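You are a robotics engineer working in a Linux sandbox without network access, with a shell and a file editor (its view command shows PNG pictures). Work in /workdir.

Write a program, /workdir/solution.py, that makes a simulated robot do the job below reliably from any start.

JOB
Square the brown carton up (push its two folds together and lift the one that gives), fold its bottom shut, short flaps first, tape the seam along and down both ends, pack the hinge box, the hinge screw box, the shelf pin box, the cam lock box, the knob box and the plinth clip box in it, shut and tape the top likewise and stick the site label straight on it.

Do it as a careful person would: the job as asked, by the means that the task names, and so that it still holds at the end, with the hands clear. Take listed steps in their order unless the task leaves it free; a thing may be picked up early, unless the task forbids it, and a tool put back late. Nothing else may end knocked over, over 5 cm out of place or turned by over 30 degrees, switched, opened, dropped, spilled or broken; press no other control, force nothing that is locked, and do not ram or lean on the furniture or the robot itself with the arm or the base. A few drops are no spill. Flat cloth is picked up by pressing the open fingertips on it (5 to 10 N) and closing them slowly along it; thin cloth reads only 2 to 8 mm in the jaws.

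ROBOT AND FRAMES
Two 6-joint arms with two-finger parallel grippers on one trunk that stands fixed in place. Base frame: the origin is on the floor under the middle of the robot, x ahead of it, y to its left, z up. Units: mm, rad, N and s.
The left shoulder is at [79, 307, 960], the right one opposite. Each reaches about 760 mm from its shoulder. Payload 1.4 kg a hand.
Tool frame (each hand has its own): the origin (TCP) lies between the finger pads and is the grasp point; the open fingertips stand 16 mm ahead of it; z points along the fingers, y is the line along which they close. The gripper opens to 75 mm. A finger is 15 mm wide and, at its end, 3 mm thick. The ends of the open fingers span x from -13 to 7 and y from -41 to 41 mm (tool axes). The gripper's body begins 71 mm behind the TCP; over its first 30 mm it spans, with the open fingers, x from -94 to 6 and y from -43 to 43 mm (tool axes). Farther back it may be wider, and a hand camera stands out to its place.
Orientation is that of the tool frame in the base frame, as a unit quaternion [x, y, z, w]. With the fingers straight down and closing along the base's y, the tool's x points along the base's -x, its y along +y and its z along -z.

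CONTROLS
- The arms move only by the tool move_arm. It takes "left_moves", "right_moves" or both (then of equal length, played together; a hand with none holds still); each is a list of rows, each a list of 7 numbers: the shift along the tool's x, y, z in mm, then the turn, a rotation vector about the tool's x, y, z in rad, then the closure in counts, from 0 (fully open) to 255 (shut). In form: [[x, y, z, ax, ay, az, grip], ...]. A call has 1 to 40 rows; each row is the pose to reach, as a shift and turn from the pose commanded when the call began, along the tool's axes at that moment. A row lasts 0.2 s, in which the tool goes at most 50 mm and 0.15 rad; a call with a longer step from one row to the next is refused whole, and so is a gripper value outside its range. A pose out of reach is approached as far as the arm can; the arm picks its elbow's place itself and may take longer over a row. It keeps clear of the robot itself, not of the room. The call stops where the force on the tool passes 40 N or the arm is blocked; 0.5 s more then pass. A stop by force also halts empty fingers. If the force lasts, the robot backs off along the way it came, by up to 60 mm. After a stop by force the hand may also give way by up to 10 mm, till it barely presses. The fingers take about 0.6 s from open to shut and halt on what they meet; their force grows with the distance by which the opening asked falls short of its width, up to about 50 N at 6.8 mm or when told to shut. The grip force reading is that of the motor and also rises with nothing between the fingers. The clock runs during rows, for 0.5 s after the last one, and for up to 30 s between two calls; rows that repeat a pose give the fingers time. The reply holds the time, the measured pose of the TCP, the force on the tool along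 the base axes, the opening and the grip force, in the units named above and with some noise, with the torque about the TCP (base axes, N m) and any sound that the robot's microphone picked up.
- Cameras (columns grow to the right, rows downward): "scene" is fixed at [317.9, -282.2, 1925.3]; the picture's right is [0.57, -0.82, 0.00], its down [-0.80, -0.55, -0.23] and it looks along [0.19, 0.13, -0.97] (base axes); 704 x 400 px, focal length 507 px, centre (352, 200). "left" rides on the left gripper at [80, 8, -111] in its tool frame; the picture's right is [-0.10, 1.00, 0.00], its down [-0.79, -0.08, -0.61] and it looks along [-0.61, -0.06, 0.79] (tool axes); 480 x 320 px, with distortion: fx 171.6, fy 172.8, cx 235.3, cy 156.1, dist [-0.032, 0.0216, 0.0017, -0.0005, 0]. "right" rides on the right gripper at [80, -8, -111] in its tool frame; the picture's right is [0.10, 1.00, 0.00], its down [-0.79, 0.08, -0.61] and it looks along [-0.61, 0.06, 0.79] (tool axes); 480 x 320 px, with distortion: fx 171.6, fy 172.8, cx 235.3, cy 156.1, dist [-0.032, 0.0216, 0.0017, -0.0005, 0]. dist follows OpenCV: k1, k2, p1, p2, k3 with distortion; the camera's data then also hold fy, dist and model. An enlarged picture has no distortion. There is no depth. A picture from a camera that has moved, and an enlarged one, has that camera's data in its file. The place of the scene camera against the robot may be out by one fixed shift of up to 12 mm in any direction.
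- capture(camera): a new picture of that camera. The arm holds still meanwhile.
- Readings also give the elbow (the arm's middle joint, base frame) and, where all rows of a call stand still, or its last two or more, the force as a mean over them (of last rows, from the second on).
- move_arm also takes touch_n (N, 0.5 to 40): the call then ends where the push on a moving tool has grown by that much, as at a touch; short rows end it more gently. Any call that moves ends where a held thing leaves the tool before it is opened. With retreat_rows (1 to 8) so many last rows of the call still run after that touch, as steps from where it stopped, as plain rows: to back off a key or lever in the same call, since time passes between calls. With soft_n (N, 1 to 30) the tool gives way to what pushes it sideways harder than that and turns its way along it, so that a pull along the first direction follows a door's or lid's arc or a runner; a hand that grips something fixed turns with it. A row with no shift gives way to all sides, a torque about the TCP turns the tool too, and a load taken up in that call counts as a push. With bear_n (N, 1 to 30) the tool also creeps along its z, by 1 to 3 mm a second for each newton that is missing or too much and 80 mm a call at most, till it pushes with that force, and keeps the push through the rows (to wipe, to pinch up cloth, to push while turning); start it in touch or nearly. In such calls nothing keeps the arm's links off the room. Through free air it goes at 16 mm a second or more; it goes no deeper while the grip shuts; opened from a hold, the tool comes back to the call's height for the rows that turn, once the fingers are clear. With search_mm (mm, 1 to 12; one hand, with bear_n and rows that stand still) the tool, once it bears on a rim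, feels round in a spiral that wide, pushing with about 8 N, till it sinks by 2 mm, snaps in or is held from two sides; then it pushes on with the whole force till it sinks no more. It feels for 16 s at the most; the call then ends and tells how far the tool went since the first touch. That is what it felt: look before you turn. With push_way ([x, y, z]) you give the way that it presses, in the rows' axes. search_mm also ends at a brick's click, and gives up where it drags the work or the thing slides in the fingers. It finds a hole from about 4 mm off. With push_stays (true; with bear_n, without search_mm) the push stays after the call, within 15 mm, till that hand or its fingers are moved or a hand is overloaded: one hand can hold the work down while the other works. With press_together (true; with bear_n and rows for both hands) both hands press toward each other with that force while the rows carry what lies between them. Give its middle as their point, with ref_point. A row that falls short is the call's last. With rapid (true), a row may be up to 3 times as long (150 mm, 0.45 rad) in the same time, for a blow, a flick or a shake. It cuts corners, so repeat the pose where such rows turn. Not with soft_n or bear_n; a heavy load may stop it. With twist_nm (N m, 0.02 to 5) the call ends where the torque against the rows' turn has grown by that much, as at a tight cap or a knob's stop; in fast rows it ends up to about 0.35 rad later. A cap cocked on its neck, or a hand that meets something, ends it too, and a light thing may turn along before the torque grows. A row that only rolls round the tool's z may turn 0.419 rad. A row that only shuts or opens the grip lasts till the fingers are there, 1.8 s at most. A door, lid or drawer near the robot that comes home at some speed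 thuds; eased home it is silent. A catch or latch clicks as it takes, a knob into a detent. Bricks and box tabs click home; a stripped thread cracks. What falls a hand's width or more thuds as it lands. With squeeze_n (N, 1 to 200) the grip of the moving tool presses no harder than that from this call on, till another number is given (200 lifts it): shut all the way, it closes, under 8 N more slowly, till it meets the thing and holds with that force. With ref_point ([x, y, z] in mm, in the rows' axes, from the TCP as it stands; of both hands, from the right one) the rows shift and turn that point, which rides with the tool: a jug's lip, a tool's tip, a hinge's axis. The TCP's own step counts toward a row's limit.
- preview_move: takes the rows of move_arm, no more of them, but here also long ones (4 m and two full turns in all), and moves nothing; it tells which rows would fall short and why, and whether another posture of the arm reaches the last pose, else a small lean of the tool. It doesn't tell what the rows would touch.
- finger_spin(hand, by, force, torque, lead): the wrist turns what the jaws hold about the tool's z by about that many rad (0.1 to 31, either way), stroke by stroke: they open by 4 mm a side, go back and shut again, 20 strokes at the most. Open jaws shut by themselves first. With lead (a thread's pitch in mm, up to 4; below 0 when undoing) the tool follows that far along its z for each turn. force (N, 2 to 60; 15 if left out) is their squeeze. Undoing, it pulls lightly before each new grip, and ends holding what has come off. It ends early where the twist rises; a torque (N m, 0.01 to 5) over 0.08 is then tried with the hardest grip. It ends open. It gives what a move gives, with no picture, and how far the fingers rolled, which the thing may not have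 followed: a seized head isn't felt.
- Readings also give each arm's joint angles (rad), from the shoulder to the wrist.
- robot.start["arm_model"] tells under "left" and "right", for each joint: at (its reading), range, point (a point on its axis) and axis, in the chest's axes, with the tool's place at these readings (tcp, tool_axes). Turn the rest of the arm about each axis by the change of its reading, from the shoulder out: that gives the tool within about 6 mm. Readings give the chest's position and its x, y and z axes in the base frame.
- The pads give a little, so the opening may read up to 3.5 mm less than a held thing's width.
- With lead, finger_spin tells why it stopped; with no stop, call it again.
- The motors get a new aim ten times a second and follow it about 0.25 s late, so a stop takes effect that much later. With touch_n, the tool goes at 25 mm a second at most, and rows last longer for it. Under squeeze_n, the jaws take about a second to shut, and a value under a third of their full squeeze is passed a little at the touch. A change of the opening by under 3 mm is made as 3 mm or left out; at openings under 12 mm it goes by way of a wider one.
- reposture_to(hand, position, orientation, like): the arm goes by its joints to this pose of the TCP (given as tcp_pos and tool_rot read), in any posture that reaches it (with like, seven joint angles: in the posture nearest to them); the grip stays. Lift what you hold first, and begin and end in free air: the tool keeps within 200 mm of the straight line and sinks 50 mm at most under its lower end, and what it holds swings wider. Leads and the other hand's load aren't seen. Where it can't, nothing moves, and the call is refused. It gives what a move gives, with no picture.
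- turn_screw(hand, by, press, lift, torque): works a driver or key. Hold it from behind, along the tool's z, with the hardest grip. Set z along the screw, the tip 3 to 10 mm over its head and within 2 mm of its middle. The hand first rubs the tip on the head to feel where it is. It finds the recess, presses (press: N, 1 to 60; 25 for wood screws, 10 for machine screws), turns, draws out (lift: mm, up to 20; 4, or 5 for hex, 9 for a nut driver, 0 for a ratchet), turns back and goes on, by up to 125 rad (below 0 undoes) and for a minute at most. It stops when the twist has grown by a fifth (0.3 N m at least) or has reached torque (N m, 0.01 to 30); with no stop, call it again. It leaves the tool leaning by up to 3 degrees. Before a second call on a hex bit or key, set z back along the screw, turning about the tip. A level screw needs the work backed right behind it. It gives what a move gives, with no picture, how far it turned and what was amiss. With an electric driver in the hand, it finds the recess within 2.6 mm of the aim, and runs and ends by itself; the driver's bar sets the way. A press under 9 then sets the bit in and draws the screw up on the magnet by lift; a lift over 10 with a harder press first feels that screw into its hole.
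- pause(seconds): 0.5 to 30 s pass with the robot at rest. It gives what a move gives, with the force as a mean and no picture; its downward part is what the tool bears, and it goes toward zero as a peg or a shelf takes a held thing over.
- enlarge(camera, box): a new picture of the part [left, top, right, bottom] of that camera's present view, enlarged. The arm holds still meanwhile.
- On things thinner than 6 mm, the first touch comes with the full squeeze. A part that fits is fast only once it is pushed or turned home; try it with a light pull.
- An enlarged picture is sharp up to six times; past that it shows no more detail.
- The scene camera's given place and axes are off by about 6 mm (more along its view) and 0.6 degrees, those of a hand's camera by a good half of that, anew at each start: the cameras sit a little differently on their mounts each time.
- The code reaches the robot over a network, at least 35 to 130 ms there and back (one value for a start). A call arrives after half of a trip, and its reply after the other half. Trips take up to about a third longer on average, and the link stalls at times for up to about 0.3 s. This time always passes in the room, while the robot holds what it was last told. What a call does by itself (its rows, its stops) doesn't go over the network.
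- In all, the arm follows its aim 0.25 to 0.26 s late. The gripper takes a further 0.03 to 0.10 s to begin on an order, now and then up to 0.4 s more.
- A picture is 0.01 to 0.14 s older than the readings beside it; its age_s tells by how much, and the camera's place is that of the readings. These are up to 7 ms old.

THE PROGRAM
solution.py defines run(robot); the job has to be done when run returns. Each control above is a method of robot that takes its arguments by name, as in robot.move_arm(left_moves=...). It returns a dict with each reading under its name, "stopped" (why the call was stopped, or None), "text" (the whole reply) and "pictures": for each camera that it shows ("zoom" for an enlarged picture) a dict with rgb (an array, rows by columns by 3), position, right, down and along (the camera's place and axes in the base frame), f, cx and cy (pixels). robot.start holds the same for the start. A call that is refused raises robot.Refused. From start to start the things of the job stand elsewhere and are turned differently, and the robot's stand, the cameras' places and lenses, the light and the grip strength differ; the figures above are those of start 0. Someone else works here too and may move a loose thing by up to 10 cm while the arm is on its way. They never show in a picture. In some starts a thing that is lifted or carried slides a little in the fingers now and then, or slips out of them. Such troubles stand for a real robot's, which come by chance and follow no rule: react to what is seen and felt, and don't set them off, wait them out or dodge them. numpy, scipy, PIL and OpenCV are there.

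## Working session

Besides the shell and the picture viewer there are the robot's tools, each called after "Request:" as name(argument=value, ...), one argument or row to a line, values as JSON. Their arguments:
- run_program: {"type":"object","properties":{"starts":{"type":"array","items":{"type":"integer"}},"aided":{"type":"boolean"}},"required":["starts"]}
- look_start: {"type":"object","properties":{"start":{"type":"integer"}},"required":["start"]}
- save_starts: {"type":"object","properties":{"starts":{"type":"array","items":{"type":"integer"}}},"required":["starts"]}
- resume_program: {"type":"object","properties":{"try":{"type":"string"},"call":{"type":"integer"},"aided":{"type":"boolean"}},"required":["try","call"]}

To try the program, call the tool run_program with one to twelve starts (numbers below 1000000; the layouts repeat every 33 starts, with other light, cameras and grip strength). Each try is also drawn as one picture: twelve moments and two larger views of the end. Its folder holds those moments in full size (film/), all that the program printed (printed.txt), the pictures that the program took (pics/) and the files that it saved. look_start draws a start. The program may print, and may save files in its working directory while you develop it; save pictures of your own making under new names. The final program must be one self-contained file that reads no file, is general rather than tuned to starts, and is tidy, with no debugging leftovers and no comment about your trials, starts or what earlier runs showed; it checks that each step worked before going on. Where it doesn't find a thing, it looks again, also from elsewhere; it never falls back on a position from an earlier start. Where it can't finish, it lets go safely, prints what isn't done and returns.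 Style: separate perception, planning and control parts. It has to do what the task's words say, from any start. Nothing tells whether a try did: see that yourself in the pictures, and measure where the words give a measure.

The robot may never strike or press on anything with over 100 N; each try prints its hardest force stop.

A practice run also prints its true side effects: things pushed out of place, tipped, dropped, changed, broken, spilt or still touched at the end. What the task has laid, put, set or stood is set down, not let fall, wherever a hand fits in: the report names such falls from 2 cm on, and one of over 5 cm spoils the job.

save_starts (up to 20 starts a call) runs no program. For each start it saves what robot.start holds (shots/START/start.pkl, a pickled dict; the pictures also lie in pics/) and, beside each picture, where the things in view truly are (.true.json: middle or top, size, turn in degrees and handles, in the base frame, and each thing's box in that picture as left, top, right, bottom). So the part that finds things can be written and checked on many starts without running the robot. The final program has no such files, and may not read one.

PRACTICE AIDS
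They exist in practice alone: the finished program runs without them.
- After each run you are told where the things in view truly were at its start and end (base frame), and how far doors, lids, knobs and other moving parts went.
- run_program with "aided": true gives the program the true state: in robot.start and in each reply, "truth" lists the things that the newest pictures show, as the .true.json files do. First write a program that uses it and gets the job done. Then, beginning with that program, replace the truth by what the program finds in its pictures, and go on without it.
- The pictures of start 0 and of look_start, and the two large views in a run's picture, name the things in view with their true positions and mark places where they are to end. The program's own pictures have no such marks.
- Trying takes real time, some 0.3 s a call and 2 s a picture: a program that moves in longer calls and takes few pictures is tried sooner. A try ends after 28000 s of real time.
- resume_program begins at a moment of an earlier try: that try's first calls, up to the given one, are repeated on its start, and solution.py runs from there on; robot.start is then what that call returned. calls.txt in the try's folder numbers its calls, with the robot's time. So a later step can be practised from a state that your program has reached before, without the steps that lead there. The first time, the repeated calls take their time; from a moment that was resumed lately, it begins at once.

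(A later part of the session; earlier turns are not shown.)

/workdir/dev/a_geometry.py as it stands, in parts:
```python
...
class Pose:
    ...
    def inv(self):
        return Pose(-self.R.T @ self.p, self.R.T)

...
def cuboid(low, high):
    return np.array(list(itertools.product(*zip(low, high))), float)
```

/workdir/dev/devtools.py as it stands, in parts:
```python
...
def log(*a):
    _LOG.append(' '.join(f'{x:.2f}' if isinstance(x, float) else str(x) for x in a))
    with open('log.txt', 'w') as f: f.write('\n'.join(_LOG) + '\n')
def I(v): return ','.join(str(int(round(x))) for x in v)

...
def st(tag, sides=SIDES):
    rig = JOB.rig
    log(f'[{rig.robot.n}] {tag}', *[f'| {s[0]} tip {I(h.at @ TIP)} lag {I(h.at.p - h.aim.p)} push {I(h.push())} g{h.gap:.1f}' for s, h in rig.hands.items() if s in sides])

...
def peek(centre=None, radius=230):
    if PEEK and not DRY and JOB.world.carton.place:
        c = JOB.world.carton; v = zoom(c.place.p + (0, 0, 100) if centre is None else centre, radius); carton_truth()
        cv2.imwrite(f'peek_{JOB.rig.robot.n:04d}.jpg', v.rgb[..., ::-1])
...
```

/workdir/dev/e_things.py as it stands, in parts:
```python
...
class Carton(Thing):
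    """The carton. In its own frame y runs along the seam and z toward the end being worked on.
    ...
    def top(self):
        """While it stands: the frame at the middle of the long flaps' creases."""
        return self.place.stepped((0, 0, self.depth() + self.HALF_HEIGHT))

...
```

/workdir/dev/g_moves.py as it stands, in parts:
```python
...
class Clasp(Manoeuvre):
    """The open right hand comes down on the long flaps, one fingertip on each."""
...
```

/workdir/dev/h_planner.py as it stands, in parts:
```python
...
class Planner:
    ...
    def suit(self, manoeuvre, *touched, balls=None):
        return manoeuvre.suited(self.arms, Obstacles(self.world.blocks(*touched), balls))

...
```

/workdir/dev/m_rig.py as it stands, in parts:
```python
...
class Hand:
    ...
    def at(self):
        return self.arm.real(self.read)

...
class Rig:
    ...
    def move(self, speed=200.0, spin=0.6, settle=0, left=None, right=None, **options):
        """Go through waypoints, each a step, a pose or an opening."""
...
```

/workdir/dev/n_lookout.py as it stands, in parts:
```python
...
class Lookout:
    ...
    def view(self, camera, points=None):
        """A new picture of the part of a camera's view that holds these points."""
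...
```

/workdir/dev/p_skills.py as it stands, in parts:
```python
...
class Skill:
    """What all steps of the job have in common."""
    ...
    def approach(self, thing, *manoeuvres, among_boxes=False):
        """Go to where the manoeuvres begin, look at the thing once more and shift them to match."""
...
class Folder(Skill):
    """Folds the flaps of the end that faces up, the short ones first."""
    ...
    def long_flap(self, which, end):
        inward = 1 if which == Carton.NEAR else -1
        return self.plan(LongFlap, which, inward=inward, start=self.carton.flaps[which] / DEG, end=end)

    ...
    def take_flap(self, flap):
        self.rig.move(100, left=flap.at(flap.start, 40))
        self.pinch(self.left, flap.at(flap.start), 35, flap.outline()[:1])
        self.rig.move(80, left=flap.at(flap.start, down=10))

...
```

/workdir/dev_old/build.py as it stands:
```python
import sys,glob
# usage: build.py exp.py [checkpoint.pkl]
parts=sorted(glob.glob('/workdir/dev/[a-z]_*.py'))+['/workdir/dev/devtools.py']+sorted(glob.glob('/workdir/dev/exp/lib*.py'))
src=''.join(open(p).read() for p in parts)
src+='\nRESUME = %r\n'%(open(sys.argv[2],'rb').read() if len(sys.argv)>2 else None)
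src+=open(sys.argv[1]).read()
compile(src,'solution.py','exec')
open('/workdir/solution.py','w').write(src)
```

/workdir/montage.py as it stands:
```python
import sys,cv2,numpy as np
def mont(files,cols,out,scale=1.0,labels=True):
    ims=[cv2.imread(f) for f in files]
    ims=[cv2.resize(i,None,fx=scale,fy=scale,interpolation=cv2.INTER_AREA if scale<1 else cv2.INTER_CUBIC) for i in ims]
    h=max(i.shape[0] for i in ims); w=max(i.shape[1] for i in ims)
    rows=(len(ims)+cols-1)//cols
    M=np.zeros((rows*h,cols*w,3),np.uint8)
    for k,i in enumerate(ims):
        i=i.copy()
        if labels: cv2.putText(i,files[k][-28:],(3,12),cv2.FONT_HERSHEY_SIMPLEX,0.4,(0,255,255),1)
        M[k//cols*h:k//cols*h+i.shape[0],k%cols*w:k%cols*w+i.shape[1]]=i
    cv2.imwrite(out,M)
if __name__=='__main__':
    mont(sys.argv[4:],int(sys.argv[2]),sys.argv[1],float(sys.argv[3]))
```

```bash
cd /workdir/dev && cat n_lookout.py m_rig.py
```

```text
# ======================================================================================
# Control: looking
# ======================================================================================

class Lookout:
    """Takes the pictures and keeps the world up to date with them."""

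    ASIDE = {"left": (75, -15, 115, 65, 0, 0), "right": (-100, -15, 115, 65, 0, 0)}
    SURVEY_POSTURES = {
        "left": ((-5, 10, 100, 10, -45, 105), (-60, 0, 145, 15, 50, 100), (-10, -10, 90, 75, 0, 15),
                 (-30, 10, 70, 80, -20, -15), (-35, -10, 100, 55, -20, -55), (-50, 10, 105, 15, 5, -100),
                 (-15, 10, 130, -15, -50, -95), (20, 0, 120, 80, -50, -105)),
        "right": ((-70, 10, 115, 55, 60, 95), (-25, -10, 145, 65, 65, 85), (-5, 10, 135, -30, 70, 100),
                  (55, -10, 130, 20, -15, 65), (15, 10, 100, 45, 0, -10), (75, -5, 145, 75, -65, -55),
                  (55, 10, 90, 70, -20, -105), (-5, -5, 125, -15, 60, -85))}
    ANY_YAW, SLIGHT_YAW = np.arange(0, 180, 15) * DEG, np.arange(-48, 49, 8) * DEG

    def __init__(self, rig, world):
        self.rig, self.world, self.drift, self.whites = rig, world, Pose(), {}
        self.wide = {camera: View(picture, camera) for camera, picture in rig.robot.start["pictures"].items()}
        self.seats = {side: hand.read.inv() @ self.wide[side].told for side, hand in rig.hands.items()}

    def whole(self, camera):
        """The camera's whole view as it is placed now, without a new picture."""
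        wide = self.wide[camera]
        wide.pose = self.rig.hands[camera].at @ self.seats[camera] if camera in SIDES else self.drift @ wide.told
        return wide

    def view(self, camera, points=None):
        """A new picture of the part of a camera's view that holds these points."""
        wide, hand = self.whole(camera), self.rig.hands.get(camera)
        box = (0, 0, *wide.size) if points is None else wide.box_round(points)
        reply = self.rig.robot.enlarge(camera=camera, box=[int(value) for value in box])
        view = View(reply["pictures"]["zoom"], camera, hand and hand.read)
        view.pose = hand.arm.camera(hand.read, view.told)[0] if hand else self.drift @ view.told
        view.white = self.whites.get(camera, view.white)
        for each in self.rig.hands.values():
            parts = arm_parts(each.arm, each.arm.joints(each.read) + each.arm.offsets, each.at, each.gap)
            view.hide(parts[:3] if each is hand else parts + [placed(each.at, each.load.balls)])
        return view

    def region(self, centre, half, height):
        return cuboid((-half[0], -half[1], 0), (*half, height)) + centre

    def step_aside(self, hand):
        self.rig.travel(hand, Step(hand.arm.chain(vec(*self.ASIDE[hand.side]) * DEG)[1]), self.world.blocks())

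    def shows(self, camera, point):
        wide = self.whole(camera)
        return (wide.pose.inv() @ point)[2] > 60 and np.all(np.abs(wide.project(point) / wide.size - 0.5) < 0.5)

    def views_of(self, thing, corners, reach):
        """New pictures round a thing's corners from each camera that has them in view and doesn't carry it."""
        points = cuboid(corners.min(0) - (reach, reach, 0), corners.max(0) + (reach, reach, 0))
        carriers = [side for side, hand in self.rig.hands.items() if hand.thing and hand.thing.name == thing.name]
        views = [self.view(camera, points) for camera in self.wide
                 if camera not in carriers and self.shows(camera, points.mean(0))]
        on_table = thing.loose and thing is not self.world.carton
        return [self.screened(view, points.mean(0)) for view in views] if on_table else views

    def screened(self, view, point):
        """The view, with those of the carton's panels marked that stand before a point."""
        for screen in self.world.carton.screens(view.pose.p, point):
            fill_hull(view.hidden, view.project(screen))
        return view

    def find(self, thing):
        """Locate a thing anew: where it was, then farther round, then with the hands looking from elsewhere.

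        If it may also be in other states, the one that matches best is taken.
        """
        for stage in range(4):
            states = [state.supposed() for state in (thing, *thing.other_states)]
            corners = np.vstack([state.corners() for state in states])
            for hand in self.rig.hands.values():
                if stage > 1 and not hand.busy:
                    self.watch(hand, corners.mean(0), distance=110 + 90 * stage)
            reach, turns, needed = (140, thing.turns, 0) if stage else (25, vec(0, -6, 6) * DEG, thing.enough + 0.15)
            views = self.views_of(thing, corners, reach + 5)
            found = [state for state in states
                     if views and state.locate(views, state.place.p, (reach, reach), state.place.yaw + turns)]
            best = max(found, key=lambda state: state.agreement, default=None)
            if best and best.agreement > needed:
                vars(thing).update(vars(best), other_states=())
                return
        raise Trouble(f"the {thing.name} is not to be seen")

    def tape_on(self, name):
        """Whether the tape covers its line on one of the carton's faces; None if no camera gets to see that."""
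        face, half_length = self.world.carton.taped_faces()[name]
        camera, share = name if name in SIDES else "scene", None
        for slope in (40, 28, 52):
            if name in SIDES and not self.watch(self.rig.hands[name], face.p, distance=260, slope=slope):
                continue
            view = self.view(camera, face @ cuboid((-70, -half_length - 20, 0), (70, half_length + 20, 0)))
            share = taped_share(view, face, half_length)
            if share and share > 0.8:
                return True
        return None if share is None else False

    def watch(self, hand, point, taken=np.zeros((0, 4)), **given):
        """Take a hand to where its camera sees a point, clear of the balls that are taken; False if there is no room."""
        glance, blocks = Glance(Pose(point), side=hand.side, camera=self.seats[hand.side], **given), self.world.blocks()
        taken = np.vstack([taken, self.rig.hands[other(hand.side)].balls()]) + (0, 0, 0, 35)
        glance = glance.suited({hand.side: hand.arm}, Obstacles(blocks, taken))
        if glance.ease > 0.2:
            self.rig.travel(hand, Step(glance.outline()[0].pose), blocks)
        return glance.ease > 0.2

    def give_way(self, hand, point, taken):
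        """Take an idle hand out of the room that the other arm needs, if possible to where it sees a point."""
        if Obstacles(self.world.STAND[1:2], taken).gaps(hand.balls()).min() < 35 and not self.watch(hand, point, taken):
            self.step_aside(hand)

    def boxes_moved(self):
        """Look from above whether the loose boxes are still where they were, and find those that are not."""
        boxes = self.world.loose_boxes()
        view = boxes and self.view("scene", np.vstack([box.corners() + shift for box in boxes for shift in (-20, 20)]))
        moved = [box for box in boxes if box.missing_from(self.screened(view, box.place.p))]
        for box in moved:
            self.find(box)
        return bool(moved)

    def searches(self):
        """For each thing, the middle and half size of the part of the table to search, and its yaws."""
        world, z = self.world, self.world.height
        searches = {box: (vec(480, 140, z), (290, 300), self.ANY_YAW) for box in world.boxes}
        searches[world.carton] = (vec(460, -280, z), (200, 220), self.SLIGHT_YAW)
        searches[world.gun] = (vec(500, -610, z), (220, 200), self.SLIGHT_YAW)
        searches[world.label] = (vec(620, 60, z), (180, 220), self.SLIGHT_YAW)
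        searches[world.card] = (vec(700, -220, z), (250, 250), self.SLIGHT_YAW / 2)
        return searches

    def survey(self):
        """Look at the table from above and from both hands, calibrate, and locate everything."""
        rig, world = self.rig, self.world
        for hand in (rig.right, rig.left):
            self.step_aside(hand)
        self.whites["scene"] = table_colour([self.view("scene")], world.height)
        overviews = [self.view("scene", self.region((x, y, world.height), half, 60))
                     for x, y, half in ((480, 140, (270, 270)), (480, -400, (280, 370)), (740, -220, (260, 400)))]
        close = {side: self.tour(hand) for side, hand in rig.hands.items()}
        self.make_out(overviews + close["left"] + close["right"])
        for hand in rig.hands.values():
            hand.aim = hand.arm.real(hand.told)
        world.surveyed = True

    def tour(self, hand):
        """Pictures of the table from a hand in a round of postures."""
        views = []
        for posture in self.SURVEY_POSTURES[hand.side]:
            self.rig.travel(hand, Step(hand.arm.chain(vec(*posture) * DEG)[1]), self.world.blocks())
            self.rig.note(self.rig.robot.pause(seconds=0.5))
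            views.append(self.view(hand.side))
        self.step_aside(hand)
        self.whites[hand.side] = table_colour(views, self.world.height)
        for view in views:
            view.white = self.whites[hand.side]
        return views

    def make_out(self, views):
        """Calibrate on the plainest things, find the others, and calibrate again on all of them."""
        world, searches = self.world, self.searches()
        arms = {side: hand.arm for side, hand in self.rig.hands.items()}
        *bright_boxes, dark_box = sorted(world.boxes, key=lambda box: "black" in box.colours)
        plainest = [thing for thing in (world.carton, *bright_boxes) if thing.spot(views, *searches[thing])]
        first = Calibration(arms, views, plainest)
        first.solve((75, 20))
        world.height = first.height
        for thing in (world.carton, world.gun, world.label, *world.boxes):
            if thing is dark_box:
                dark_box.lookalikes = [world.label.place @ cuboid(*Label.FEEDER)]
            if not thing.spot(views, *self.searches()[thing]):
                raise Trouble(f"the {thing.name} is nowhere to be seen")
        final = Calibration(arms, views, [world.carton, world.gun, world.label, *world.boxes], first)
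        if min(final.solve((25,)).values()) < 5:
            raise Trouble("the cameras do not agree on what lies on the table")
        self.drift, world.height = final.drift, final.height
        world.card.spot(views, *self.searches()[world.card])
        world.edge = table_edge(views, world.height, world.things())


# ======================================================================================
# Control: the robot's calls in terms of real poses in the base frame
# ======================================================================================

class Hand:
    """What one hand was told and what it reads."""

    def __init__(self, side):
        self.side, self.arm = side, Arm(side)
        self.read = self.told = self.aim = self.gap = None
        self.opening, self.in_step = OPEN, False
        self.set_free()

    def set_free(self):
        self.thing, self.grasp, self.load, self.busy = None, None, Load(), False

    def take(self, thing, grasp):
        self.thing, self.grasp, self.load, self.busy = thing, grasp, thing.load(grasp.grasp().inv()), True

    def holds(self, thing):
        return abs(self.gap - thing.width) < 9

    def place_of_load(self, height):
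        """The place at this height straight under what the hand carries."""
        pose = self.at @ self.grasp.grasp().inv()
        return Pose.flat(*pose.p[:2], height, pose.yaw)

    @property
    def at(self):
        return self.arm.real(self.read)

    def push(self, part=TIP):
        """The force that a part of the hand exerts, judged by how far the soft arm is held off its aim."""
        return self.arm.push(self.read, self.told, part, self.load)

    def shape(self):
        """Balls that cover the hand and its load, in the tool frame."""
        return np.vstack([hand_balls(self.gap), self.load.balls])

    def balls(self):
        return arm_balls(self.arm, self.arm.joints(self.read) + self.arm.offsets, self.shape())


class Rig:
    """Turns paths of the hands into the robot's calls."""

    ROW_TIME = 0.2

    def __init__(self, robot):
        self.robot, self.heard = robot, []
        self.hands = {side: Hand(side) for side in SIDES}
        self.left, self.right = self.hands.values()
        self.note(robot.start)
        for hand in self.hands.values():
            hand.told = hand.aim = hand.read

    def note(self, reply):
        for side, hand in self.hands.items():
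            hand.read = Pose(reply[side + "_tcp_pos"], Rotation.from_quat(reply[side + "_tool_rot"]).as_matrix())
            hand.gap = reply[side + "_finger_gap"]
        for sounds in re.findall("heard: (.*)", reply["text"]):
            self.heard += sounds.split(", ")
        return reply

    def move(self, speed=200.0, spin=0.6, settle=0, left=None, right=None, **options):
        """Go through waypoints, each a step, a pose or an opening."""
        paths = {hand: self._waypoints(hand, path)
                 for hand, path in ((self.left, left), (self.right, right)) if path is not None}
        rows = self._rows(paths, speed, spin)
        for hand in rows:
            rows[hand] += rows[hand][-1:] * settle
            allowed = min(-0.03, hand.arm.room(hand.aim) - 0.01)
            if any(hand.arm.room(pose) < max(allowed, -0.5) for pose, _ in rows[hand]):
                raise Trouble(f"the {hand.side} hand cannot reach that far")
        while any(rows.values()):
            count = min(self._rows_in_one_call(hand, rows[hand]) for hand in rows)
            done = self._play({hand: rows[hand][:count] for hand in rows}, options)
            rows = {hand: rows[hand][done:] for hand in rows}

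    @staticmethod
    def _waypoints(hand, path):
        points = [(hand.aim, hand.opening)]
        for goal in path if isinstance(path, list) else [path]:
            aim, opening = points[-1]
            if isinstance(goal, (Pose, Step)):
                step = Step(goal) if isinstance(goal, Pose) else goal
                aim, goal = hand.arm.aim(step, hand.load), step.opening
            points.append((aim, opening if goal is None else goal))
        return points

    def _rows(self, paths, speed, spin):
        """Cut the hands' paths into rows of equal time, keeping the hands in step."""
        count = max(map(len, paths.values()))
        paths = {hand: path + path[-1:] * (count - len(path)) for hand, path in paths.items()}
        times = [0.0]
        for k in range(1, count):
            gaps = np.array([path[k - 1][0].gap(path[k][0]) for path in paths.values()])
            needed = (gaps / (speed, spin)).max() / self.ROW_TIME
            times.append(times[-1] + (needed if needed > 1e-6 else 1.0))
        rows = {hand: [] for hand in paths}
        for place in np.interp(np.linspace(0, times[-1], math.ceil(times[-1]) + 1)[1:], times, range(count)):
            k = max(1, math.ceil(place - 1e-9))
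            for hand, path in paths.items():
                rows[hand].append((path[k - 1][0].toward(path[k][0], place - k + 1), path[k][1]))
        return rows

    @staticmethod
    def _rows_in_one_call(hand, rows):
        for count, (pose, _) in enumerate(rows[:40]):
            if hand.aim.gap(pose)[1] > 2.0:
                return count
        return min(40, len(rows))

    def _play(self, rows, options):
        """One call; returns the number of rows that it did."""
        told = {hand: [hand.arm.reading(pose) for pose, _ in steps] for hand, steps in rows.items()}
        moves = {}
        for hand, steps in rows.items():
            shifts = [hand.told.inv() @ pose for pose in told[hand]]
            moves[hand.side + "_moves"] = [[*shift.p.tolist(), *rotvec(shift.R).tolist(), self._closure(opening)]
                                           for shift, (_, opening) in zip(shifts, steps)]
        try:
            reply = self.note(self.robot.move_arm(**moves, **options))
        except self.robot.Refused as refusal:
            raise Trouble(f"a move was refused: {refusal}") from refusal
        news = " ".join(line for line in reply["text"].split("\n") if re.search("^stopped in|out of reach", line))
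        last_row = re.search(r"row (\d+)", news)
        done = min(int(last_row[1]) if last_row else math.inf, *map(len, rows.values()))
        for hand, steps in rows.items():
            (hand.aim, hand.opening), hand.told = steps[done - 1], told[hand][done - 1]
        if reply["stopped"] or news:
            stopped = [self.hands[side] for side in re.findall("(left|right) hand", news)] or rows
            for hand in stopped:
                hand.told, hand.aim, hand.in_step = hand.read, hand.at, False
            if "left the tool" not in news or any(hand.load.weight for hand in stopped):
                raise Trouble(news or reply["stopped"])
        return done

    @staticmethod
    def _closure(opening):
        return round(255 * (1 - min(max(opening / OPEN, 0), 1)))

    def travel(self, hand, step, blocks, speed=220.0):
        """Go through free air to a step, round the blocks and the other arm."""
        opening = hand.opening if step.opening is None else step.opening
        shape = hand.shape() if opening == hand.opening else np.vstack([hand.shape(), hand_balls(opening)])
        obstacles = Obstacles(blocks, self.hands[other(hand.side)].balls())
        way = plan_way(hand.arm, hand.at, step.pose, shape, obstacles, 25.0)
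        if way is None:
            raise Trouble(f"there is no free way for the {hand.side} hand")
        self.move(speed, **{hand.side: [Step(pose, opening) for pose in way]})
        self.get_in_step(hand)

    def stop_pushing(self, hands):
        if hands:
            with contextlib.suppress(Trouble):
                self.move(**{hand.side: hand.at for hand in hands})

    def let_go(self, hand):
        """Open the fingers if they hold something, and back off along them."""
        hand.set_free()
        opening = min(hand.gap + 20, OPEN) if hand.gap > hand.opening + 0.3 else hand.opening
        ways = [hand.at.stepped(-EZ * back).moved(EZ * up) for back, up in ((55, 15), (55, 0), (25, 0), (0, 25))]
        with contextlib.suppress(Trouble):
            way = next((way for way in ways if hand.arm.room(way) > 0.02), hand.at)
            self.move(100, **{hand.side: [opening, opening, way]})

    def get_in_step(self, hand):
        """After a stop the robot's own aim is only roughly known; a move by the joints sets it anew."""
        if not hand.in_step:
            with contextlib.suppress(self.robot.Refused):
                self.note(self.robot.reposture_to(hand=hand.side, position=hand.told.p.tolist(),
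                                                  orientation=Rotation.from_matrix(hand.told.R).as_quat().tolist()))
                hand.in_step = True
```

```bash
cd /workdir && cat dev/devtools.py | cut -c1-220; cat dev/build.py; cat dev/dry.py | cut -c1-220; cat dev/l.sh dev/m.sh
```

```text
# ---------------- development aids (not part of the final program) ----------------
import traceback, pickle, json, time, sys, io, zlib
np.set_printoptions(precision=1, suppress=True, linewidth=170)
_LOG = ['']; DRY = False; STRICT = False; _G = globals()
def log(*a):
    _LOG.append(' '.join(f'{x:.2f}' if isinstance(x, float) else str(x) for x in a))
    with open('log.txt', 'w') as f: f.write('\n'.join(_LOG) + '\n')
def I(v): return ','.join(str(int(round(x))) for x in v)

class Spy:
    def __init__(self, robot, n0=0):
        self._r = robot; self.n = n0; self.Refused = robot.Refused; self.start = robot.start
        self.truth = {t['name']: t for t in robot.start.get('truth', [])}; self.fresh = list(self.truth); self.clock = 0
    def __getattr__(self, name):
        f = getattr(self._r, name)
        def call(**k):
            r = f(**k); self.n += 1
            self.clock = r.get('clock', self.clock)
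            if r.get('truth'):
                self.truth.update({t['name']: t for t in r['truth']}); self.fresh = [t['name'] for t in r['truth']]
            extra = [l for l in r['text'].split('\n') if not l.startswith(('clock', 'left_', 'right_', 'chest', 'taken', 'left joints', 'right joints', 'stops so far'))]
            if extra and name not in ('enlarge',): log('   !!', self.n, ' | '.join(extra).replace('; the commanded pose is now the measured one','').replace(', approached as far as the arm can',''))
            if r.get('stopped') and STRICT: raise RuntimeError(r['stopped'])
            return r
        return call

class _P(pickle.Pickler):
    def persistent_id(self, o):
        if isinstance(o, type) and _G.get(o.__name__) is o and o.__name__ != 'Rotation': return o.__name__
        if isinstance(o, Spy): return 'ROBOT'
def dumps(o):
    b = io.BytesIO(); _P(b).dump(o); return zlib.compress(b.getvalue(), 3)
def loads(b, robot=None):
    class U(pickle.Unpickler):
        def persistent_load(self, k): return robot if k == 'ROBOT' else _G[k]
    return U(io.BytesIO(zlib.decompress(b))).load()

def checkpoint(job, name):
    job.rig.note(job.rig.robot.pause(seconds=0.5))
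    for v in job.eyes.wide.values(): v.rgb = None
    with open(f'cp_{name}.pkl', 'wb') as f: f.write(dumps((job.rig.robot.n, job)))
    log('== checkpoint', name, 'call', job.rig.robot.n, f't{job.rig.robot.clock:.0f}')

def begin(robot):
    spy = Spy(robot)
    if not RESUME: job = Job(spy)
    else:
        spy.n, job = min((loads(b, spy) for b in RESUME), key=lambda c: sum(math.dist(h.read.p, robot.start[s + '_tcp_pos']) for s, h in c[1].rig.hands.items())); job.equip(); [vars(h).setdefault('thing', None) for h in 
    _G['JOB'] = job
    return job

def st(tag, sides=SIDES):
    rig = JOB.rig
    log(f'[{rig.robot.n}] {tag}', *[f'| {s[0]} tip {I(h.at @ TIP)} lag {I(h.at.p - h.aim.p)} push {I(h.push())} g{h.gap:.1f}' for s, h in rig.hands.items() if s in sides])

def zoom(centre, radius, camera='scene'):
    v = JOB.eyes.whole(camera); c = np.array(centre, float)
    return JOB.eyes.view(camera, [c + v.pose.R[:, 1] * radius, c - v.pose.R[:, 1] * radius])

def carton_truth():
    r = JOB.rig.robot; T = r.truth; out = []
    for n in sorted(r.fresh):
        t = T[n]
        if n == 'brown carton': out.append(f"carton {I(t['centre'])} yaw {t['yaw']} tilt {t['tilt']}")
        elif 'carton' in n and 'now' in t and (abs(t['now']) > 1.5): out.append(''.join(w[0] for w in n.split()[2:]) + f" {t['now']:.0f}")
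    if out: log('    truth:', ', '.join(out))

def why(P, m, *touched, balls=None):
    arm = P.arms[m.side]; w = P.world; worst = (9, '')
    groups = {'table': w.blocks()[:1], 'stand': list(w.STAND), **{t.name[:6]: t.blocks() for t in w.things() if t.name not in [x.name for x in touched]}}
    for k, s in enumerate(m.outline()):
        r = arm.room(s.pose); q = arm.joints(s.pose)
        worst = min(worst, (r / 12 / DEG, f'step{k} joints {None if q is None else I(q / DEG)}'))
        if q is None: continue
        worst = min(worst, (arm.room(arm.aim(s, m.load())) / 6 / DEG, f'step{k} aim'))
        B = arm_balls(arm, q, np.vstack([hand_balls(s.opening), m.load().balls])); want = wanted_gaps(B)
        for n, b in groups.items():
            g = Obstacles(b).gaps(B); i = np.argmin(g / want); worst = min(worst, (g[i] / want[i], f'step{k} ball{i} {n} {g[i]:.0f}mm'))
        if balls is not None:
            g = Obstacles(w.STAND[:1], balls).gaps(B); i = np.argmin(g / want); worst = min(worst, (g[i] / want[i] + 1e-6, f'step{k} ball{i} balls {g[i]:.0f}mm'))
    return worst[1]
def dm(m): return type(m).__name__ + '(' + ' '.join(f'{getattr(m, k)}' for k in m.choices) + f') {m.ease:.2f}'

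PEEK = True; SAVE = True
def peek(centre=None, radius=230):
    if PEEK and not DRY and JOB.world.carton.place:
        c = JOB.world.carton; v = zoom(c.place.p + (0, 0, 100) if centre is None else centre, radius); carton_truth()
        cv2.imwrite(f'peek_{JOB.rig.robot.n:04d}.jpg', v.rgb[..., ::-1])
def overlay(v,things=(),scale=1.0,hid=True):
    im=v.rgb[...,::-1].copy()
    if hid: im[v.hidden>0.5]=(im[v.hidden>0.5]*0.7+np.array([70,0,70])).clip(0,255)
    for t in things:
        if t.place:
            for s in t.solids():
                p=v.project(t.place@s)
                if np.abs(p).max()<5000: cv2.polylines(im,[cv2.convexHull((p*8).round().astype(np.int32))],True,(0,255,0),1,cv2.LINE_AA,3)
    return cv2.resize(im,None,fx=scale,fy=scale,interpolation=cv2.INTER_AREA)
def seen(t, was, views, last, fits):
    extra = f' spread {t.spread / DEG:.0f} flaps {I(t.flaps / DEG)}' if isinstance(t, Carton) else ''
    text = f'  saw {t.name} by {"".join(v.camera[0] for v in views)} {last} ' + (f'at {I(t.place.p[:2])}/{t.place.yaw / DEG:.0f} moved {I(t.place.p[:2] - was.p[:2])}/{(t.place.yaw - was.yaw) / DEG:.1f}{extra}' if fits el
    if 'JOB' not in _G: return print(text)
    n = JOB.rig.robot.n; log(f'[{n}]' + text)
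    if SAVE:
        cv2.imwrite(f'saw_{n:04d}.jpg', np.hstack([overlay(v, [t], 320 / v.size[1]) for v in views]))
        slim = [copy.copy(v) for v in views]
        for v in slim: vars(v).pop('tone', None)
        open(f'saw_{n:04d}.pkl', 'wb').write(dumps((t.supposed(place=was), slim)))
FIRST = None; LAST = 99
def dev_step(job, k, step):
    if k < (getattr(job, 'at_step', 0) if FIRST is None else FIRST) or k > LAST + 1: return False
    if k > getattr(job, 'at_step', 0): job.at_step = k; checkpoint(job, f'{k:02d}'); _LOG[-1] += ' -> ' + step.__name__
    return k <= LAST
import sys,glob
# usage: build.py exp.py [checkpoint.pkl]   |  build.py final
parts=sorted(glob.glob('/workdir/dev/[a-z]_*.py'))
src=''.join(open(p).read() for p in parts)
if sys.argv[1]=='final':
    src=''.join(l for l in src.splitlines(True) if not l.rstrip().endswith('# dev'))
else:
    src+=open('/workdir/dev/devtools.py').read()+'\nRESUME = %r\n'%([open(a,'rb').read() for a in sys.argv[2:]],)+open(sys.argv[1]).read()
compile(src,'solution.py','exec')
open('/workdir/solution.py','w').write(src)
# dry.py: run /workdir/solution.py against an ideal robot (no physics)
import pickle,sys,os,numpy as np
os.chdir('/tmp'); G={}; import re; src=open('/workdir/solution.py').read(); i=src.index('    def approach(self, thing'); src=src[:i]+re.sub(r'if [^\n]*\.gap [^\n]*:','if 0:',src[i:]); src=src.replace('if not 7 < flat - s
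Pose,Rotation,SIDES=G['Pose'],G['Rotation'],G['SIDES']
class Fake:
    class Refused(Exception): pass
    def __init__(s):
        s.start=pickle.load(open(f'/workdir/shots/{sys.argv[1] if len(sys.argv)>1 else 7}/start.pkl','rb')); s.pics=s.start['pictures']; s.clock=0
        s.P={h:Pose(s.start[h+'_tcp_pos'],Rotation.from_quat(s.start[h+'_tool_rot']).as_matrix()) for h in SIDES}; s.g={h:0 for h in SIDES}
        if G['RESUME']:
            H=G['loads'](G['RESUME'][0])[1].rig.hands; s.P={h:H[h].told for h in SIDES}; s.g={h:255-H[h].opening*3.4 for h in SIDES}
        s.start.update(s.r())
    def r(s):
        d=dict(stopped=None,text='clock',clock=s.clock)
        for h in SIDES: d.update({h+'_tcp_pos':s.P[h].p,h+'_tool_rot':Rotation.from_matrix(s.P[h].R).as_quat(),h+'_contact_force':[0,0,0],h+'_moment':[0,0,0],h+'_finger_gap':75*(1-s.g[h]/255)})
        return d
    def move_arm(s,**k):
        for h in SIDES:
            if h+'_moves' in k:
                P=[Pose()]+[Pose(r[:3],G['spun'](r[3:6])) for r in k[h+'_moves']]; g=np.max([a.gap(b) for a,b in zip(P,P[1:])],0); assert g[0]<50 and g[1]<.15,g
                r=k[h+'_moves'][-1]; s.P[h]=s.P[h]@P[-1]; s.g[h]=r[6]; n=len(k[h+'_moves'])
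        s.clock+=n*.2+.6; return s.r()
    def reposture_to(s,hand,position,orientation): s.P[hand]=Pose(position,Rotation.from_quat(orientation).as_matrix()); return s.r()
    def pause(s,seconds): return s.r()
    def capture(s,camera): return dict(pictures=s.pics,text='clock')
    def enlarge(s,camera,box): return dict(pictures={'zoom':s.pics[camera]},text='clock')
G['DRY']=True; G['Hand'].holds=lambda s,t:True; G['taped_share']=lambda *a:1
def survey(s):
    w=G['loads'](open('/workdir/dev/layouts.pkl','rb').read())[int(sys.argv[1])]; w.boxes.sort(key=lambda b: [k[0] for k in G['Box'].KINDS].index(b.name))
    for a,b in zip((s.world.carton,s.world.gun,s.world.label,s.world.card,*s.world.boxes),(w.carton,w.gun,w.label,w.card,*w.boxes)): a.place=b.place
    s.world.edge=round(w.edge/50-.3)*50
    for h in (s.rig.right,s.rig.left): s.step_aside(h)
    s.world.surveyed=True
G['Lookout'].survey=survey; G['Lookout'].boxes_moved=lambda s:False; G['Lookout'].find=lambda *a,**k: None
G['log']=lambda *a: print(*[f'{x:.2f}' if isinstance(x,float) else x for x in a]) if str(a[0]).strip().startswith(('??','plan','TROUBLE','GAVE')) else None
f=Fake(); G['run'](f); print('dry ok',round(f.clock),'s')
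#!/bin/bash
cd /workdir; N=$(ls -d runs/* | tail -1 | cut -d_ -f1); for R in ${N}_*; do echo "## $R"; grep -v "${1:-^$}" $R/log.txt | tail -${2:-200} | cut -c1-210; tail -4 $R/printed.txt; done
#!/bin/bash
# m.sh start pattern [cols] [scale] [run]
cd /workdir; R=$(ls -d runs/${5:-*}_start$1 | tail -1); python3 montage.py /tmp/m.png ${3:-4} ${4:-0.5} $(eval ls $R/$2)
```

```bash
cd /workdir && sed -n '/checkpoint 15/,$p' runs/069_start4/log.txt | cut -c1-260 | head -70; ls runs/069_start4 | tr '\n' ' ' | cut -c1-100; ls runs/069_start4/peek*| tr '\n' ' ' | sed 's#runs/069_start4/##g'
```

```text
== checkpoint 15 call 457 t726 -> bend_short_flaps
plan RightFlap(75) 1.00 LeftFlap(42 -85) 1.00
[462]  saw carton by srl [0.29, 0.86, 0.86, 0.85] at 456,-266/20 moved -1,-6/-0.9 spread 93 flaps -4,2,1,0
plan Straddle(80) 1.00
[466] right flap | l tip 416,-154,800 lag -3,6,-15 push -1,1,3 g0.0 | r tip 462,-315,827 lag 15,-2,21 push 1,1,-9 g50.0
    truth: carton 541,-242,792 yaw -70.0 tilt 90, bw 92, lbf 90, lw 88, rtf 100, rw 88
[468] braced | l tip 417,-154,800 lag -3,6,-14 push -1,1,3 g0.0 | r tip 484,-370,816 lag 2,5,33 push 1,0,-12 g57.0
    truth: carton 541,-243,792 yaw -70.0 tilt 90, bw 92, lbf 90, lw 88, rbf 90, rtf 101, rw 88
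[471] left flap | l tip 439,-218,791 lag 20,-35,50 push 0,1,-5 g0.0 | r tip 483,-370,817 lag -2,10,33 push 1,-1,-12 g56.3
    truth: carton 541,-243,792 yaw -70.0 tilt 90, bbf 90, lbf 90, ltf 132, lw 88, rbf 90, rtf 102, rw 88
[477]  saw carton by srl [0.31, 0.75, 0.73, 0.77] at 461,-275/19 moved 5,-10/-1.0 spread 93 flaps 70,67,1,0
    truth: carton 541,-243,792 yaw -70.0 tilt 90, bw 92, lbf 90, ltf 74, lw 88, rtf 60
== checkpoint 16 call 478 t764 -> tuck_left_flap
plan Straddle(80) 1.00
[483]  saw carton by srl [0.29, 0.85, 0.85, 0.85] at 460,-273/19 moved -1,3/-0.2 spread 94 flaps 70,67,2,1
[484] straddle | r tip 410,-163,795 lag 9,-2,12 push 0,0,-5 g66.5
    truth: carton 541,-243,792 yaw -70.0 tilt 90, bbf 90, bw 92, fbf 90, lbf 90, ltf 135, lw 88
   !! 486 stopped in row 9 (right hand): the held thing left the tool
[486] squeezed | r tip 410,-167,794 lag 0,0,0 push 0,0,0 g16.8
    truth: carton 540,-241,792 yaw -70.0 tilt 90, bbf 90, bw 92, fbf 90, lbf 90, ltf 163, lw 88
[491]  saw carton by srl [0.32, 0.85, 0.86, 0.85] at 459,-271/19 moved -1,1/0.4 spread 94 flaps 81,67,2,0
    truth: carton 540,-241,792 yaw -70.0 tilt 90, bbf 90, bw 92, lbf 90, ltf 86, lw 88
== checkpoint 17 call 492 t778 -> crease_far_flap
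plan HoldDown(8 92) 1.00 LongFlap(12) 1.00
[498]  saw carton by srl [0.3, 0.76, 0.76, 0.75] at 462,-271/21 moved 3,0/1.6 spread 92 flaps 81,58,-1,1
[503] far 45 | l tip 470,-180,881 lag 35,-43,108 push -11,14,-3 g2.8 | r tip 473,-348,830 lag 8,-5,20 push 1,2,-8 g0.0
    truth: carton 539,-241,792 yaw -69.0 tilt 90, ftf 45, ltf 88, lw 88, rbf 90, rtf 100, rw 88
[506] 80 | l tip 454,-187,850 lag 26,-38,113 push -8,9,-7 g2.8
    truth: carton 539,-241,792 yaw -69.0 tilt 90, fbf 90, ftf 79, lbf 90, ltf 90, lw 88, rtf 89
[511]  saw carton by sl [0.33, 0.82, 0.74, 0.66] at 461,-271/20 moved -1,0/-0.2 spread 93 flaps 80,84,-1,36
    truth: carton 539,-241,792 yaw -69.0 tilt 90, bw 92, ftf 39, lbf 90, ltf 88, lw 88, rtf 84
== checkpoint 18 call 512 t806 -> straighten
== checkpoint 19 call 513 t808 -> seal
plan Clasp(90 90 -40) 1.00 LongFlap(12) 1.00
[518]  saw carton by srl [0.33, 0.86, 0.86, 0.86] at 461,-272/21 moved 0,-1/0.1 spread 93 flaps 83,84,0,38
[523] clasp | l tip 418,-219,895 lag 28,-32,117 push -2,5,-11 g7.3 | r tip 471,-313,877 lag 3,0,39 push 2,2,-16 g74.9
    truth: carton 555,-244,792 yaw -68.0 tilt 82, btf 48, bw 90, ftf 37, ltf 87, lw 90, rtf 87, rw 90
[526] flat | l tip 389,-159,860 lag -1,-7,-1 push -1,5,1 g19.9 | r tip 434,-323,837 lag -17,-3,44 push 2,2,-19 g45.1
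[529]  saw carton by srl [0.35, 0.68, 0.68, 0.69] at 484,-271/17 moved 23,0/-3.9 spread 92 flaps 90,90,90,91
    truth: carton 563,-246,792 yaw -73.0 tilt 90, bbf 90, btf 28, bw 90, ftf 38, lbf 90, ltf 87, lw 90
   !! 531 stopped in row 15 (left hand): the arm was blocked
TROUBLE 531 stopped in row 15 (left hand): the arm was blocked; the commanded pose is now the measured one
    truth: carton 565,-248,792 yaw -74.0 tilt 90, bbf 90, btf 30, bw 90, ltf 87, lw 90, rtf 93, rw 90
   !! 535 right hand out of reach: row 5 (row 5: joint 4 at its end (1 is at the shoulder); short by 11.0 mm and 0.017 rad)
[538]  saw carton by srl [0.32, 0.78, 0.78, 0.77] at 482,-270/16 moved -1,1/-0.5 spread 91 flaps 90,79,91,90
[538]  saw carton by srl [0.29, 0.89, 0.88, 0.89] at 482,-270/16 moved -1,1/-0.3 spread 91 flaps 90,70,49,37
plan Clasp(90 90 -40) 1.00 LongFlap(12) 1.00
[545]  saw carton by srl [0.3, 0.84, 0.81, 0.84] at 483,-271/16 moved 1,-1/-0.1 spread 91 flaps 90,84,48,36
TROUBLE 548 the fingers missed the flap
    truth: carton 564,-249,792 yaw -74.0 tilt 90, btf 20, bw 90, ftf 38, lbf 90, ltf 87, lw 90, rtf 86
[555]  saw carton by srl [0.33, 0.81, 0.81, 0.79] at 483,-272/16 moved 0,-1/-0.0 spread 93 flaps 84,84,49,36
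[555]  saw carton by srl [0.33, 0.81, 0.81, 0.79] at 483,-272/16 moved 0,-1/-0.0 spread 92 flaps 84,84,40,36
plan Clasp(90 90 -40) 1.00 LongFlap(12) 1.00
[560]  saw carton by srl [0.3, 0.82, 0.82, 0.81] at 483,-270/16 moved 0,2/0.1 spread 89 flaps 86,85,47,36
TROUBLE 563 the fingers missed the flap
    truth: carton 564,-249,792 yaw -74.0 tilt 90, btf 20, bw 90, ftf 38, lbf 90, ltf 87, lw 90, rtf 86
[570]  saw carton by srl [0.33, 0.81, 0.8, 0.8] at 483,-272/16 moved 0,-1/-0.1 spread 93 flaps 84,85,41,37
[570]  saw carton by srl [0.33, 0.81, 0.8, 0.8] at 483,-272/16 moved 0,-1/-0.1 spread 93 flaps 84,85,41,37
plan Clasp(90 90 -40) 1.00 LongFlap(12) 1.00
[575]  saw carton by srl [0.29, 0.81, 0.81, 0.81] at 483,-270/16 moved 0,1/0.0 spread 89 flaps 85,85,45,36
TROUBLE 578 the fingers missed the flap
    truth: carton 563,-248,792 yaw -73.0 tilt 90, btf 18, bw 90, ftf 38, lbf 90, ltf 87, lw 90, rtf 86
GAVE UP 582 the fingers missed the flap
calls.txt cp_01.pkl cp_02.pkl cp_03.pkl cp_04.pkl cp_05.pkl cp_06.pkl cp_07.pkl cp_08.pkl cp_09.pkl 
peek_0125.jpg peek_0127.jpg peek_0130.jpg peek_0133.jpg peek_0146.jpg peek_0148.jpg peek_0164.jpg peek_0182.jpg peek_0191.jpg peek_0260.jpg peek_0290.jpg peek_0305.jpg peek_0341.jpg peek_0357.jpg peek_0373.jpg peek_0401.jpg peek_0428.jpg peek_0455.jpg peek_0467.jpg peek_0469.jpg peek_0472.jpg peek_0485.jpg peek_0487.jpg peek_0504.jpg peek_0507.jpg peek_0524.jpg peek_0532.jpg peek_0549.jpg peek_0564.jpg peek_0579.jpg 
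```

```bash
cd /workdir && for s in 0 1 2 3 4 5 6 7; do echo "# $s"; grep -A1 -E "\] (clasp|flat|pressed) " runs/069_start$s/log.txt | grep -v '^--' | head -6 | cut -c1-200; done; python3 montage.py /tmp/m.png 2 0.9 runs/069_start4/peek_0507.jpg runs/069_start4/peek_0524.jpg runs/069_start4/peek_0182.jpg runs/069_start4/peek_0549.jpg
```

```text
# 0
[178] clasp | l tip 423,-223,939 lag 15,-17,83 push -1,2,-8 g3.5 | r tip 493,-333,954 lag 15,3,33 push 1,0,-10 g74.6
    truth: carton 393,-324,876 yaw -69.0 tilt 90, bbf 56, bw 92, fbf 76, lbf 89, lw 88, rbf 91
[181] flat | l tip 403,-167,941 lag 0,-1,-7 push 0,1,1 g20.3 | r tip 482,-330,934 lag 28,13,62 push 2,0,-21 g45.4
[184]  saw carton by srl [0.39, 0.8, 0.81, 0.8] at 474,-285/21 moved -1,8/1.6 spread 88 flaps 90,90,89,90
[204] clasp | l tip 416,-216,941 lag 15,-16,85 push 0,0,-9 g3.4 | r tip 484,-319,955 lag 10,4,33 push 2,1,-11 g74.6
    truth: carton 388,-319,876 yaw -68.0 tilt 90, bbf 58, bw 90, fbf 76, lbf 89, lw 90, rbf 91
# 1
[191] clasp | l tip 396,-190,944 lag 11,-17,76 push 0,2,-9 g3.0 | r tip 468,-294,951 lag 20,-1,28 push 0,-1,-9 g74.5
    truth: carton 373,-286,876 yaw -72.0 tilt 90, bbf 55, bw 91, fbf 73, lbf 89, lw 89, rbf 90, rw 89
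[194] flat | l tip 379,-132,942 lag -1,-2,-6 push 0,2,1 g20.0 | r tip 458,-295,929 lag 37,-6,51 push -1,-1,-18 g48.5
[197]  saw carton by srl [0.37, 0.83, 0.84, 0.84] at 448,-258/18 moved -1,2/0.1 spread 89 flaps 90,90,90,90
[200] pressed | l tip 416,-193,922 lag 67,-101,172 push 2,-2,-18 g45.0
    truth: carton 371,-286,876 yaw -72.0 tilt 90, bbf 90, bw 91, fbf 90, lbf 90, lw 89, rbf 90, rw 89
# 2
[178] clasp | l tip 427,-191,945 lag 17,-14,80 push -1,1,-8 g3.1 | r tip 497,-300,956 lag 17,5,35 push 0,0,-10 g75.0
    truth: carton 399,-289,876 yaw -70.0 tilt 90, bbf 52, bw 90, fbf 74, lbf 89, lw 90, rbf 90
[181] flat | l tip 407,-135,944 lag 1,-1,-5 push -1,1,0 g19.9 | r tip 485,-300,933 lag 31,13,61 push 0,0,-20 g48.1
[184]  saw carton by srl [0.38, 0.85, 0.85, 0.85] at 473,-255/21 moved -5,8/0.7 spread 89 flaps 90,90,89,90
[187] pressed | l tip 442,-186,922 lag 74,-95,176 push 2,-3,-19 g44.9
    truth: carton 396,-284,876 yaw -69.0 tilt 90, bbf 90, bw 91, fbf 90, lbf 90, lw 89, rbf 90, rw 89
# 3
[178] clasp | l tip 426,-218,944 lag 19,-14,85 push -1,0,-9 g3.0 | r tip 479,-337,953 lag 2,-2,31 push 3,2,-11 g74.8
    truth: carton 414,-308,876 yaw -68.0 tilt 90, bbf 68, bw 92, fbf 74, lbf 89, lw 88, rbf 94
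[181] flat | l tip 404,-164,941 lag 2,0,-9 push -1,1,1 g19.8 | r tip 467,-341,932 lag 15,0,58 push 4,2,-22 g58.0
[184]  saw carton by srl [0.37, 0.78, 0.77, 0.62] at 491,-284/22 moved 17,8/2.0 spread 88 flaps 90,90,90,91
[204] clasp | l tip 434,-220,945 lag 14,-17,90 push 0,0,-9 g3.0 | r tip 506,-329,952 lag 8,0,32 push 2,1,-10 g74.8
    truth: carton 415,-314,876 yaw -67.0 tilt 90, bbf 60, bw 92, fbf 75, lbf 89, lw 88, rbf 94
# 4
[181] clasp | l tip 405,-191,939 lag 13,-19,77 push -1,3,-9 g3.1 | r tip 481,-291,948 lag 22,0,30 push 0,-1,-9 g74.9
    truth: carton 375,-287,876 yaw -70.0 tilt 90, bbf 55, bw 92, fbf 74, lbf 89, lw 88, rbf 89, rw 88
[184] flat | l tip 386,-135,938 lag -1,-5,-7 push -1,4,1 g19.9 | r tip 472,-294,926 lag 41,-6,54 push 0,0,-19 g45.8
[187]  saw carton by srl [0.37, 0.92, 0.91, 0.92] at 459,-260/19 moved 0,-1/-0.7 spread 89 flaps 90,90,89,90
[190] pressed | l tip 435,-195,923 lag 77,-101,179 push -2,3,-17 g45.1
    truth: carton 372,-288,876 yaw -70.0 tilt 90, bbf 90, bw 92, fbf 90, lbf 90, lw 88, rbf 90
# 5
[190] clasp | l tip 405,-185,943 lag 13,-16,80 push 0,1,-9 g3.0 | r tip 490,-292,951 lag 20,4,29 push 0,0,-9 g74.9
    truth: carton 391,-280,876 yaw -68.0 tilt 90, bbf 51, bw 91, fbf 73, lbf 89, lw 89, rbf 93, rw 89
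[193] flat | l tip 387,-130,942 lag 1,-1,-4 push 0,2,1 g19.8 | r tip 481,-297,926 lag 28,8,51 push 1,0,-18 g45.5
[196]  saw carton by srl [0.35, 0.84, 0.84, 0.84] at 462,-253/22 moved 1,2/-0.1 spread 89 flaps 90,90,90,90
[199] pressed | l tip 432,-186,923 lag 74,-98,177 push 1,0,-18 g44.9
    truth: carton 388,-281,876 yaw -68.0 tilt 90, bbf 90, bw 92, fbf 90, lbf 90, lw 88, rbf 92, rw 88
# 6
[178] clasp | l tip 428,-188,941 lag 14,-13,75 push -1,1,-9 g2.9 | r tip 497,-295,951 lag 23,-1,33 push 0,-1,-10 g75.0
    truth: carton 389,-287,876 yaw -73.0 tilt 90, bbf 53, bw 91, fbf 74, lbf 89, lw 89, rbf 92, rw 89
[181] flat | l tip 409,-132,943 lag -1,-1,-2 push 0,1,0 g19.9 | r tip 489,-299,929 lag 42,-8,59 push 0,0,-19 g52.5
[184]  saw carton by srl [0.36, 0.8, 0.8, 0.8] at 476,-263/16 moved 0,-1/-0.8 spread 89 flaps 90,90,90,90
[187] pressed | l tip 454,-193,923 lag 79,-93,182 push 0,-1,-19 g44.9
    truth: carton 388,-289,876 yaw -73.0 tilt 90, bbf 90, bw 92, fbf 90, lbf 90, lw 88, rbf 92, rw 88
# 7
[179] clasp | l tip 419,-184,941 lag 16,-14,73 push -1,1,-9 g3.1 | r tip 488,-290,952 lag 23,0,32 push 0,-1,-9 g74.9
    truth: carton 384,-280,876 yaw -73.0 tilt 90, bbf 54, bw 92, fbf 74, lbf 89, lw 88, rbf 93, rw 88
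[182] flat | l tip 400,-127,938 lag 1,-1,-9 push 0,1,1 g19.9 | r tip 477,-293,930 lag 40,-7,56 push 0,-1,-20 g49.9
[185]  saw carton by srl [0.39, 0.88, 0.87, 0.86] at 466,-255/16 moved 0,2/-0.9 spread 90 flaps 90,90,90,90
[188] pressed | l tip 449,-186,922 lag 82,-94,175 push -2,3,-17 g44.9
    truth: carton 382,-281,876 yaw -73.0 tilt 90, bbf 90, bw 92, fbf 90, lbf 90, lw 88, rbf 93, rw 88
```

View /tmp/m.png

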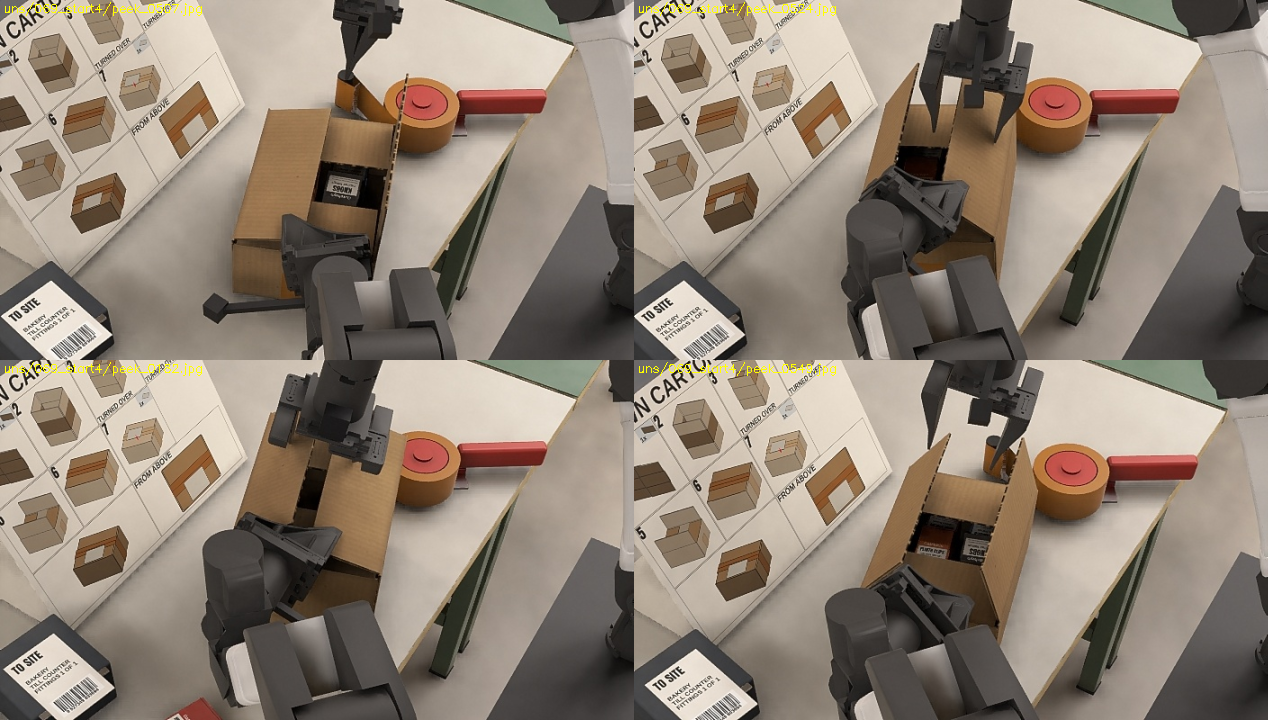

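```bash
cd /workdir/dev && cat > exp/b.py <<'EOF'
def clasp(self):
    clasp = self.planner.suit(Clasp(self.carton.top()), self.carton)
    clasp, flap = self.approach(self.carton, clasp, self.long_flap(Carton.NEAR, 72))
    self.take_flap(flap)
    def show(a):
        p = flap.frame.inv() @ self.left.at
        st(f'a{a}', ['left']); log('   in crease frame', I(p.p), 'x', p.R[:,0], 'z', p.R[:,2])
        peek(flap.frame @ (30, 80, 20), 90)
        v = self.eyes.view('right', flap.frame @ cuboid((-30,0,-30),(120,150,90))); cv2.imwrite(f'peek_{self.rig.robot.n:04d}.jpg', v.rgb[..., ::-1])
        v = self.eyes.view('left'); cv2.imwrite(f'peek_{self.rig.robot.n:04d}.jpg', v.rgb[..., ::-1])
    show(0)
    for a in (24, 48, 60, 72):
        self.rig.move(80, left=[flap.at(each, down=10) for each in (a-12, a)]); show(a)
    raise RuntimeError('end')
Folder.clasp = clasp
Skill.give_up = lambda s: None
EOF
python3 build.py exp/b.py ../runs/069_start4/cp_19.pkl
```

```text
(no output)
```

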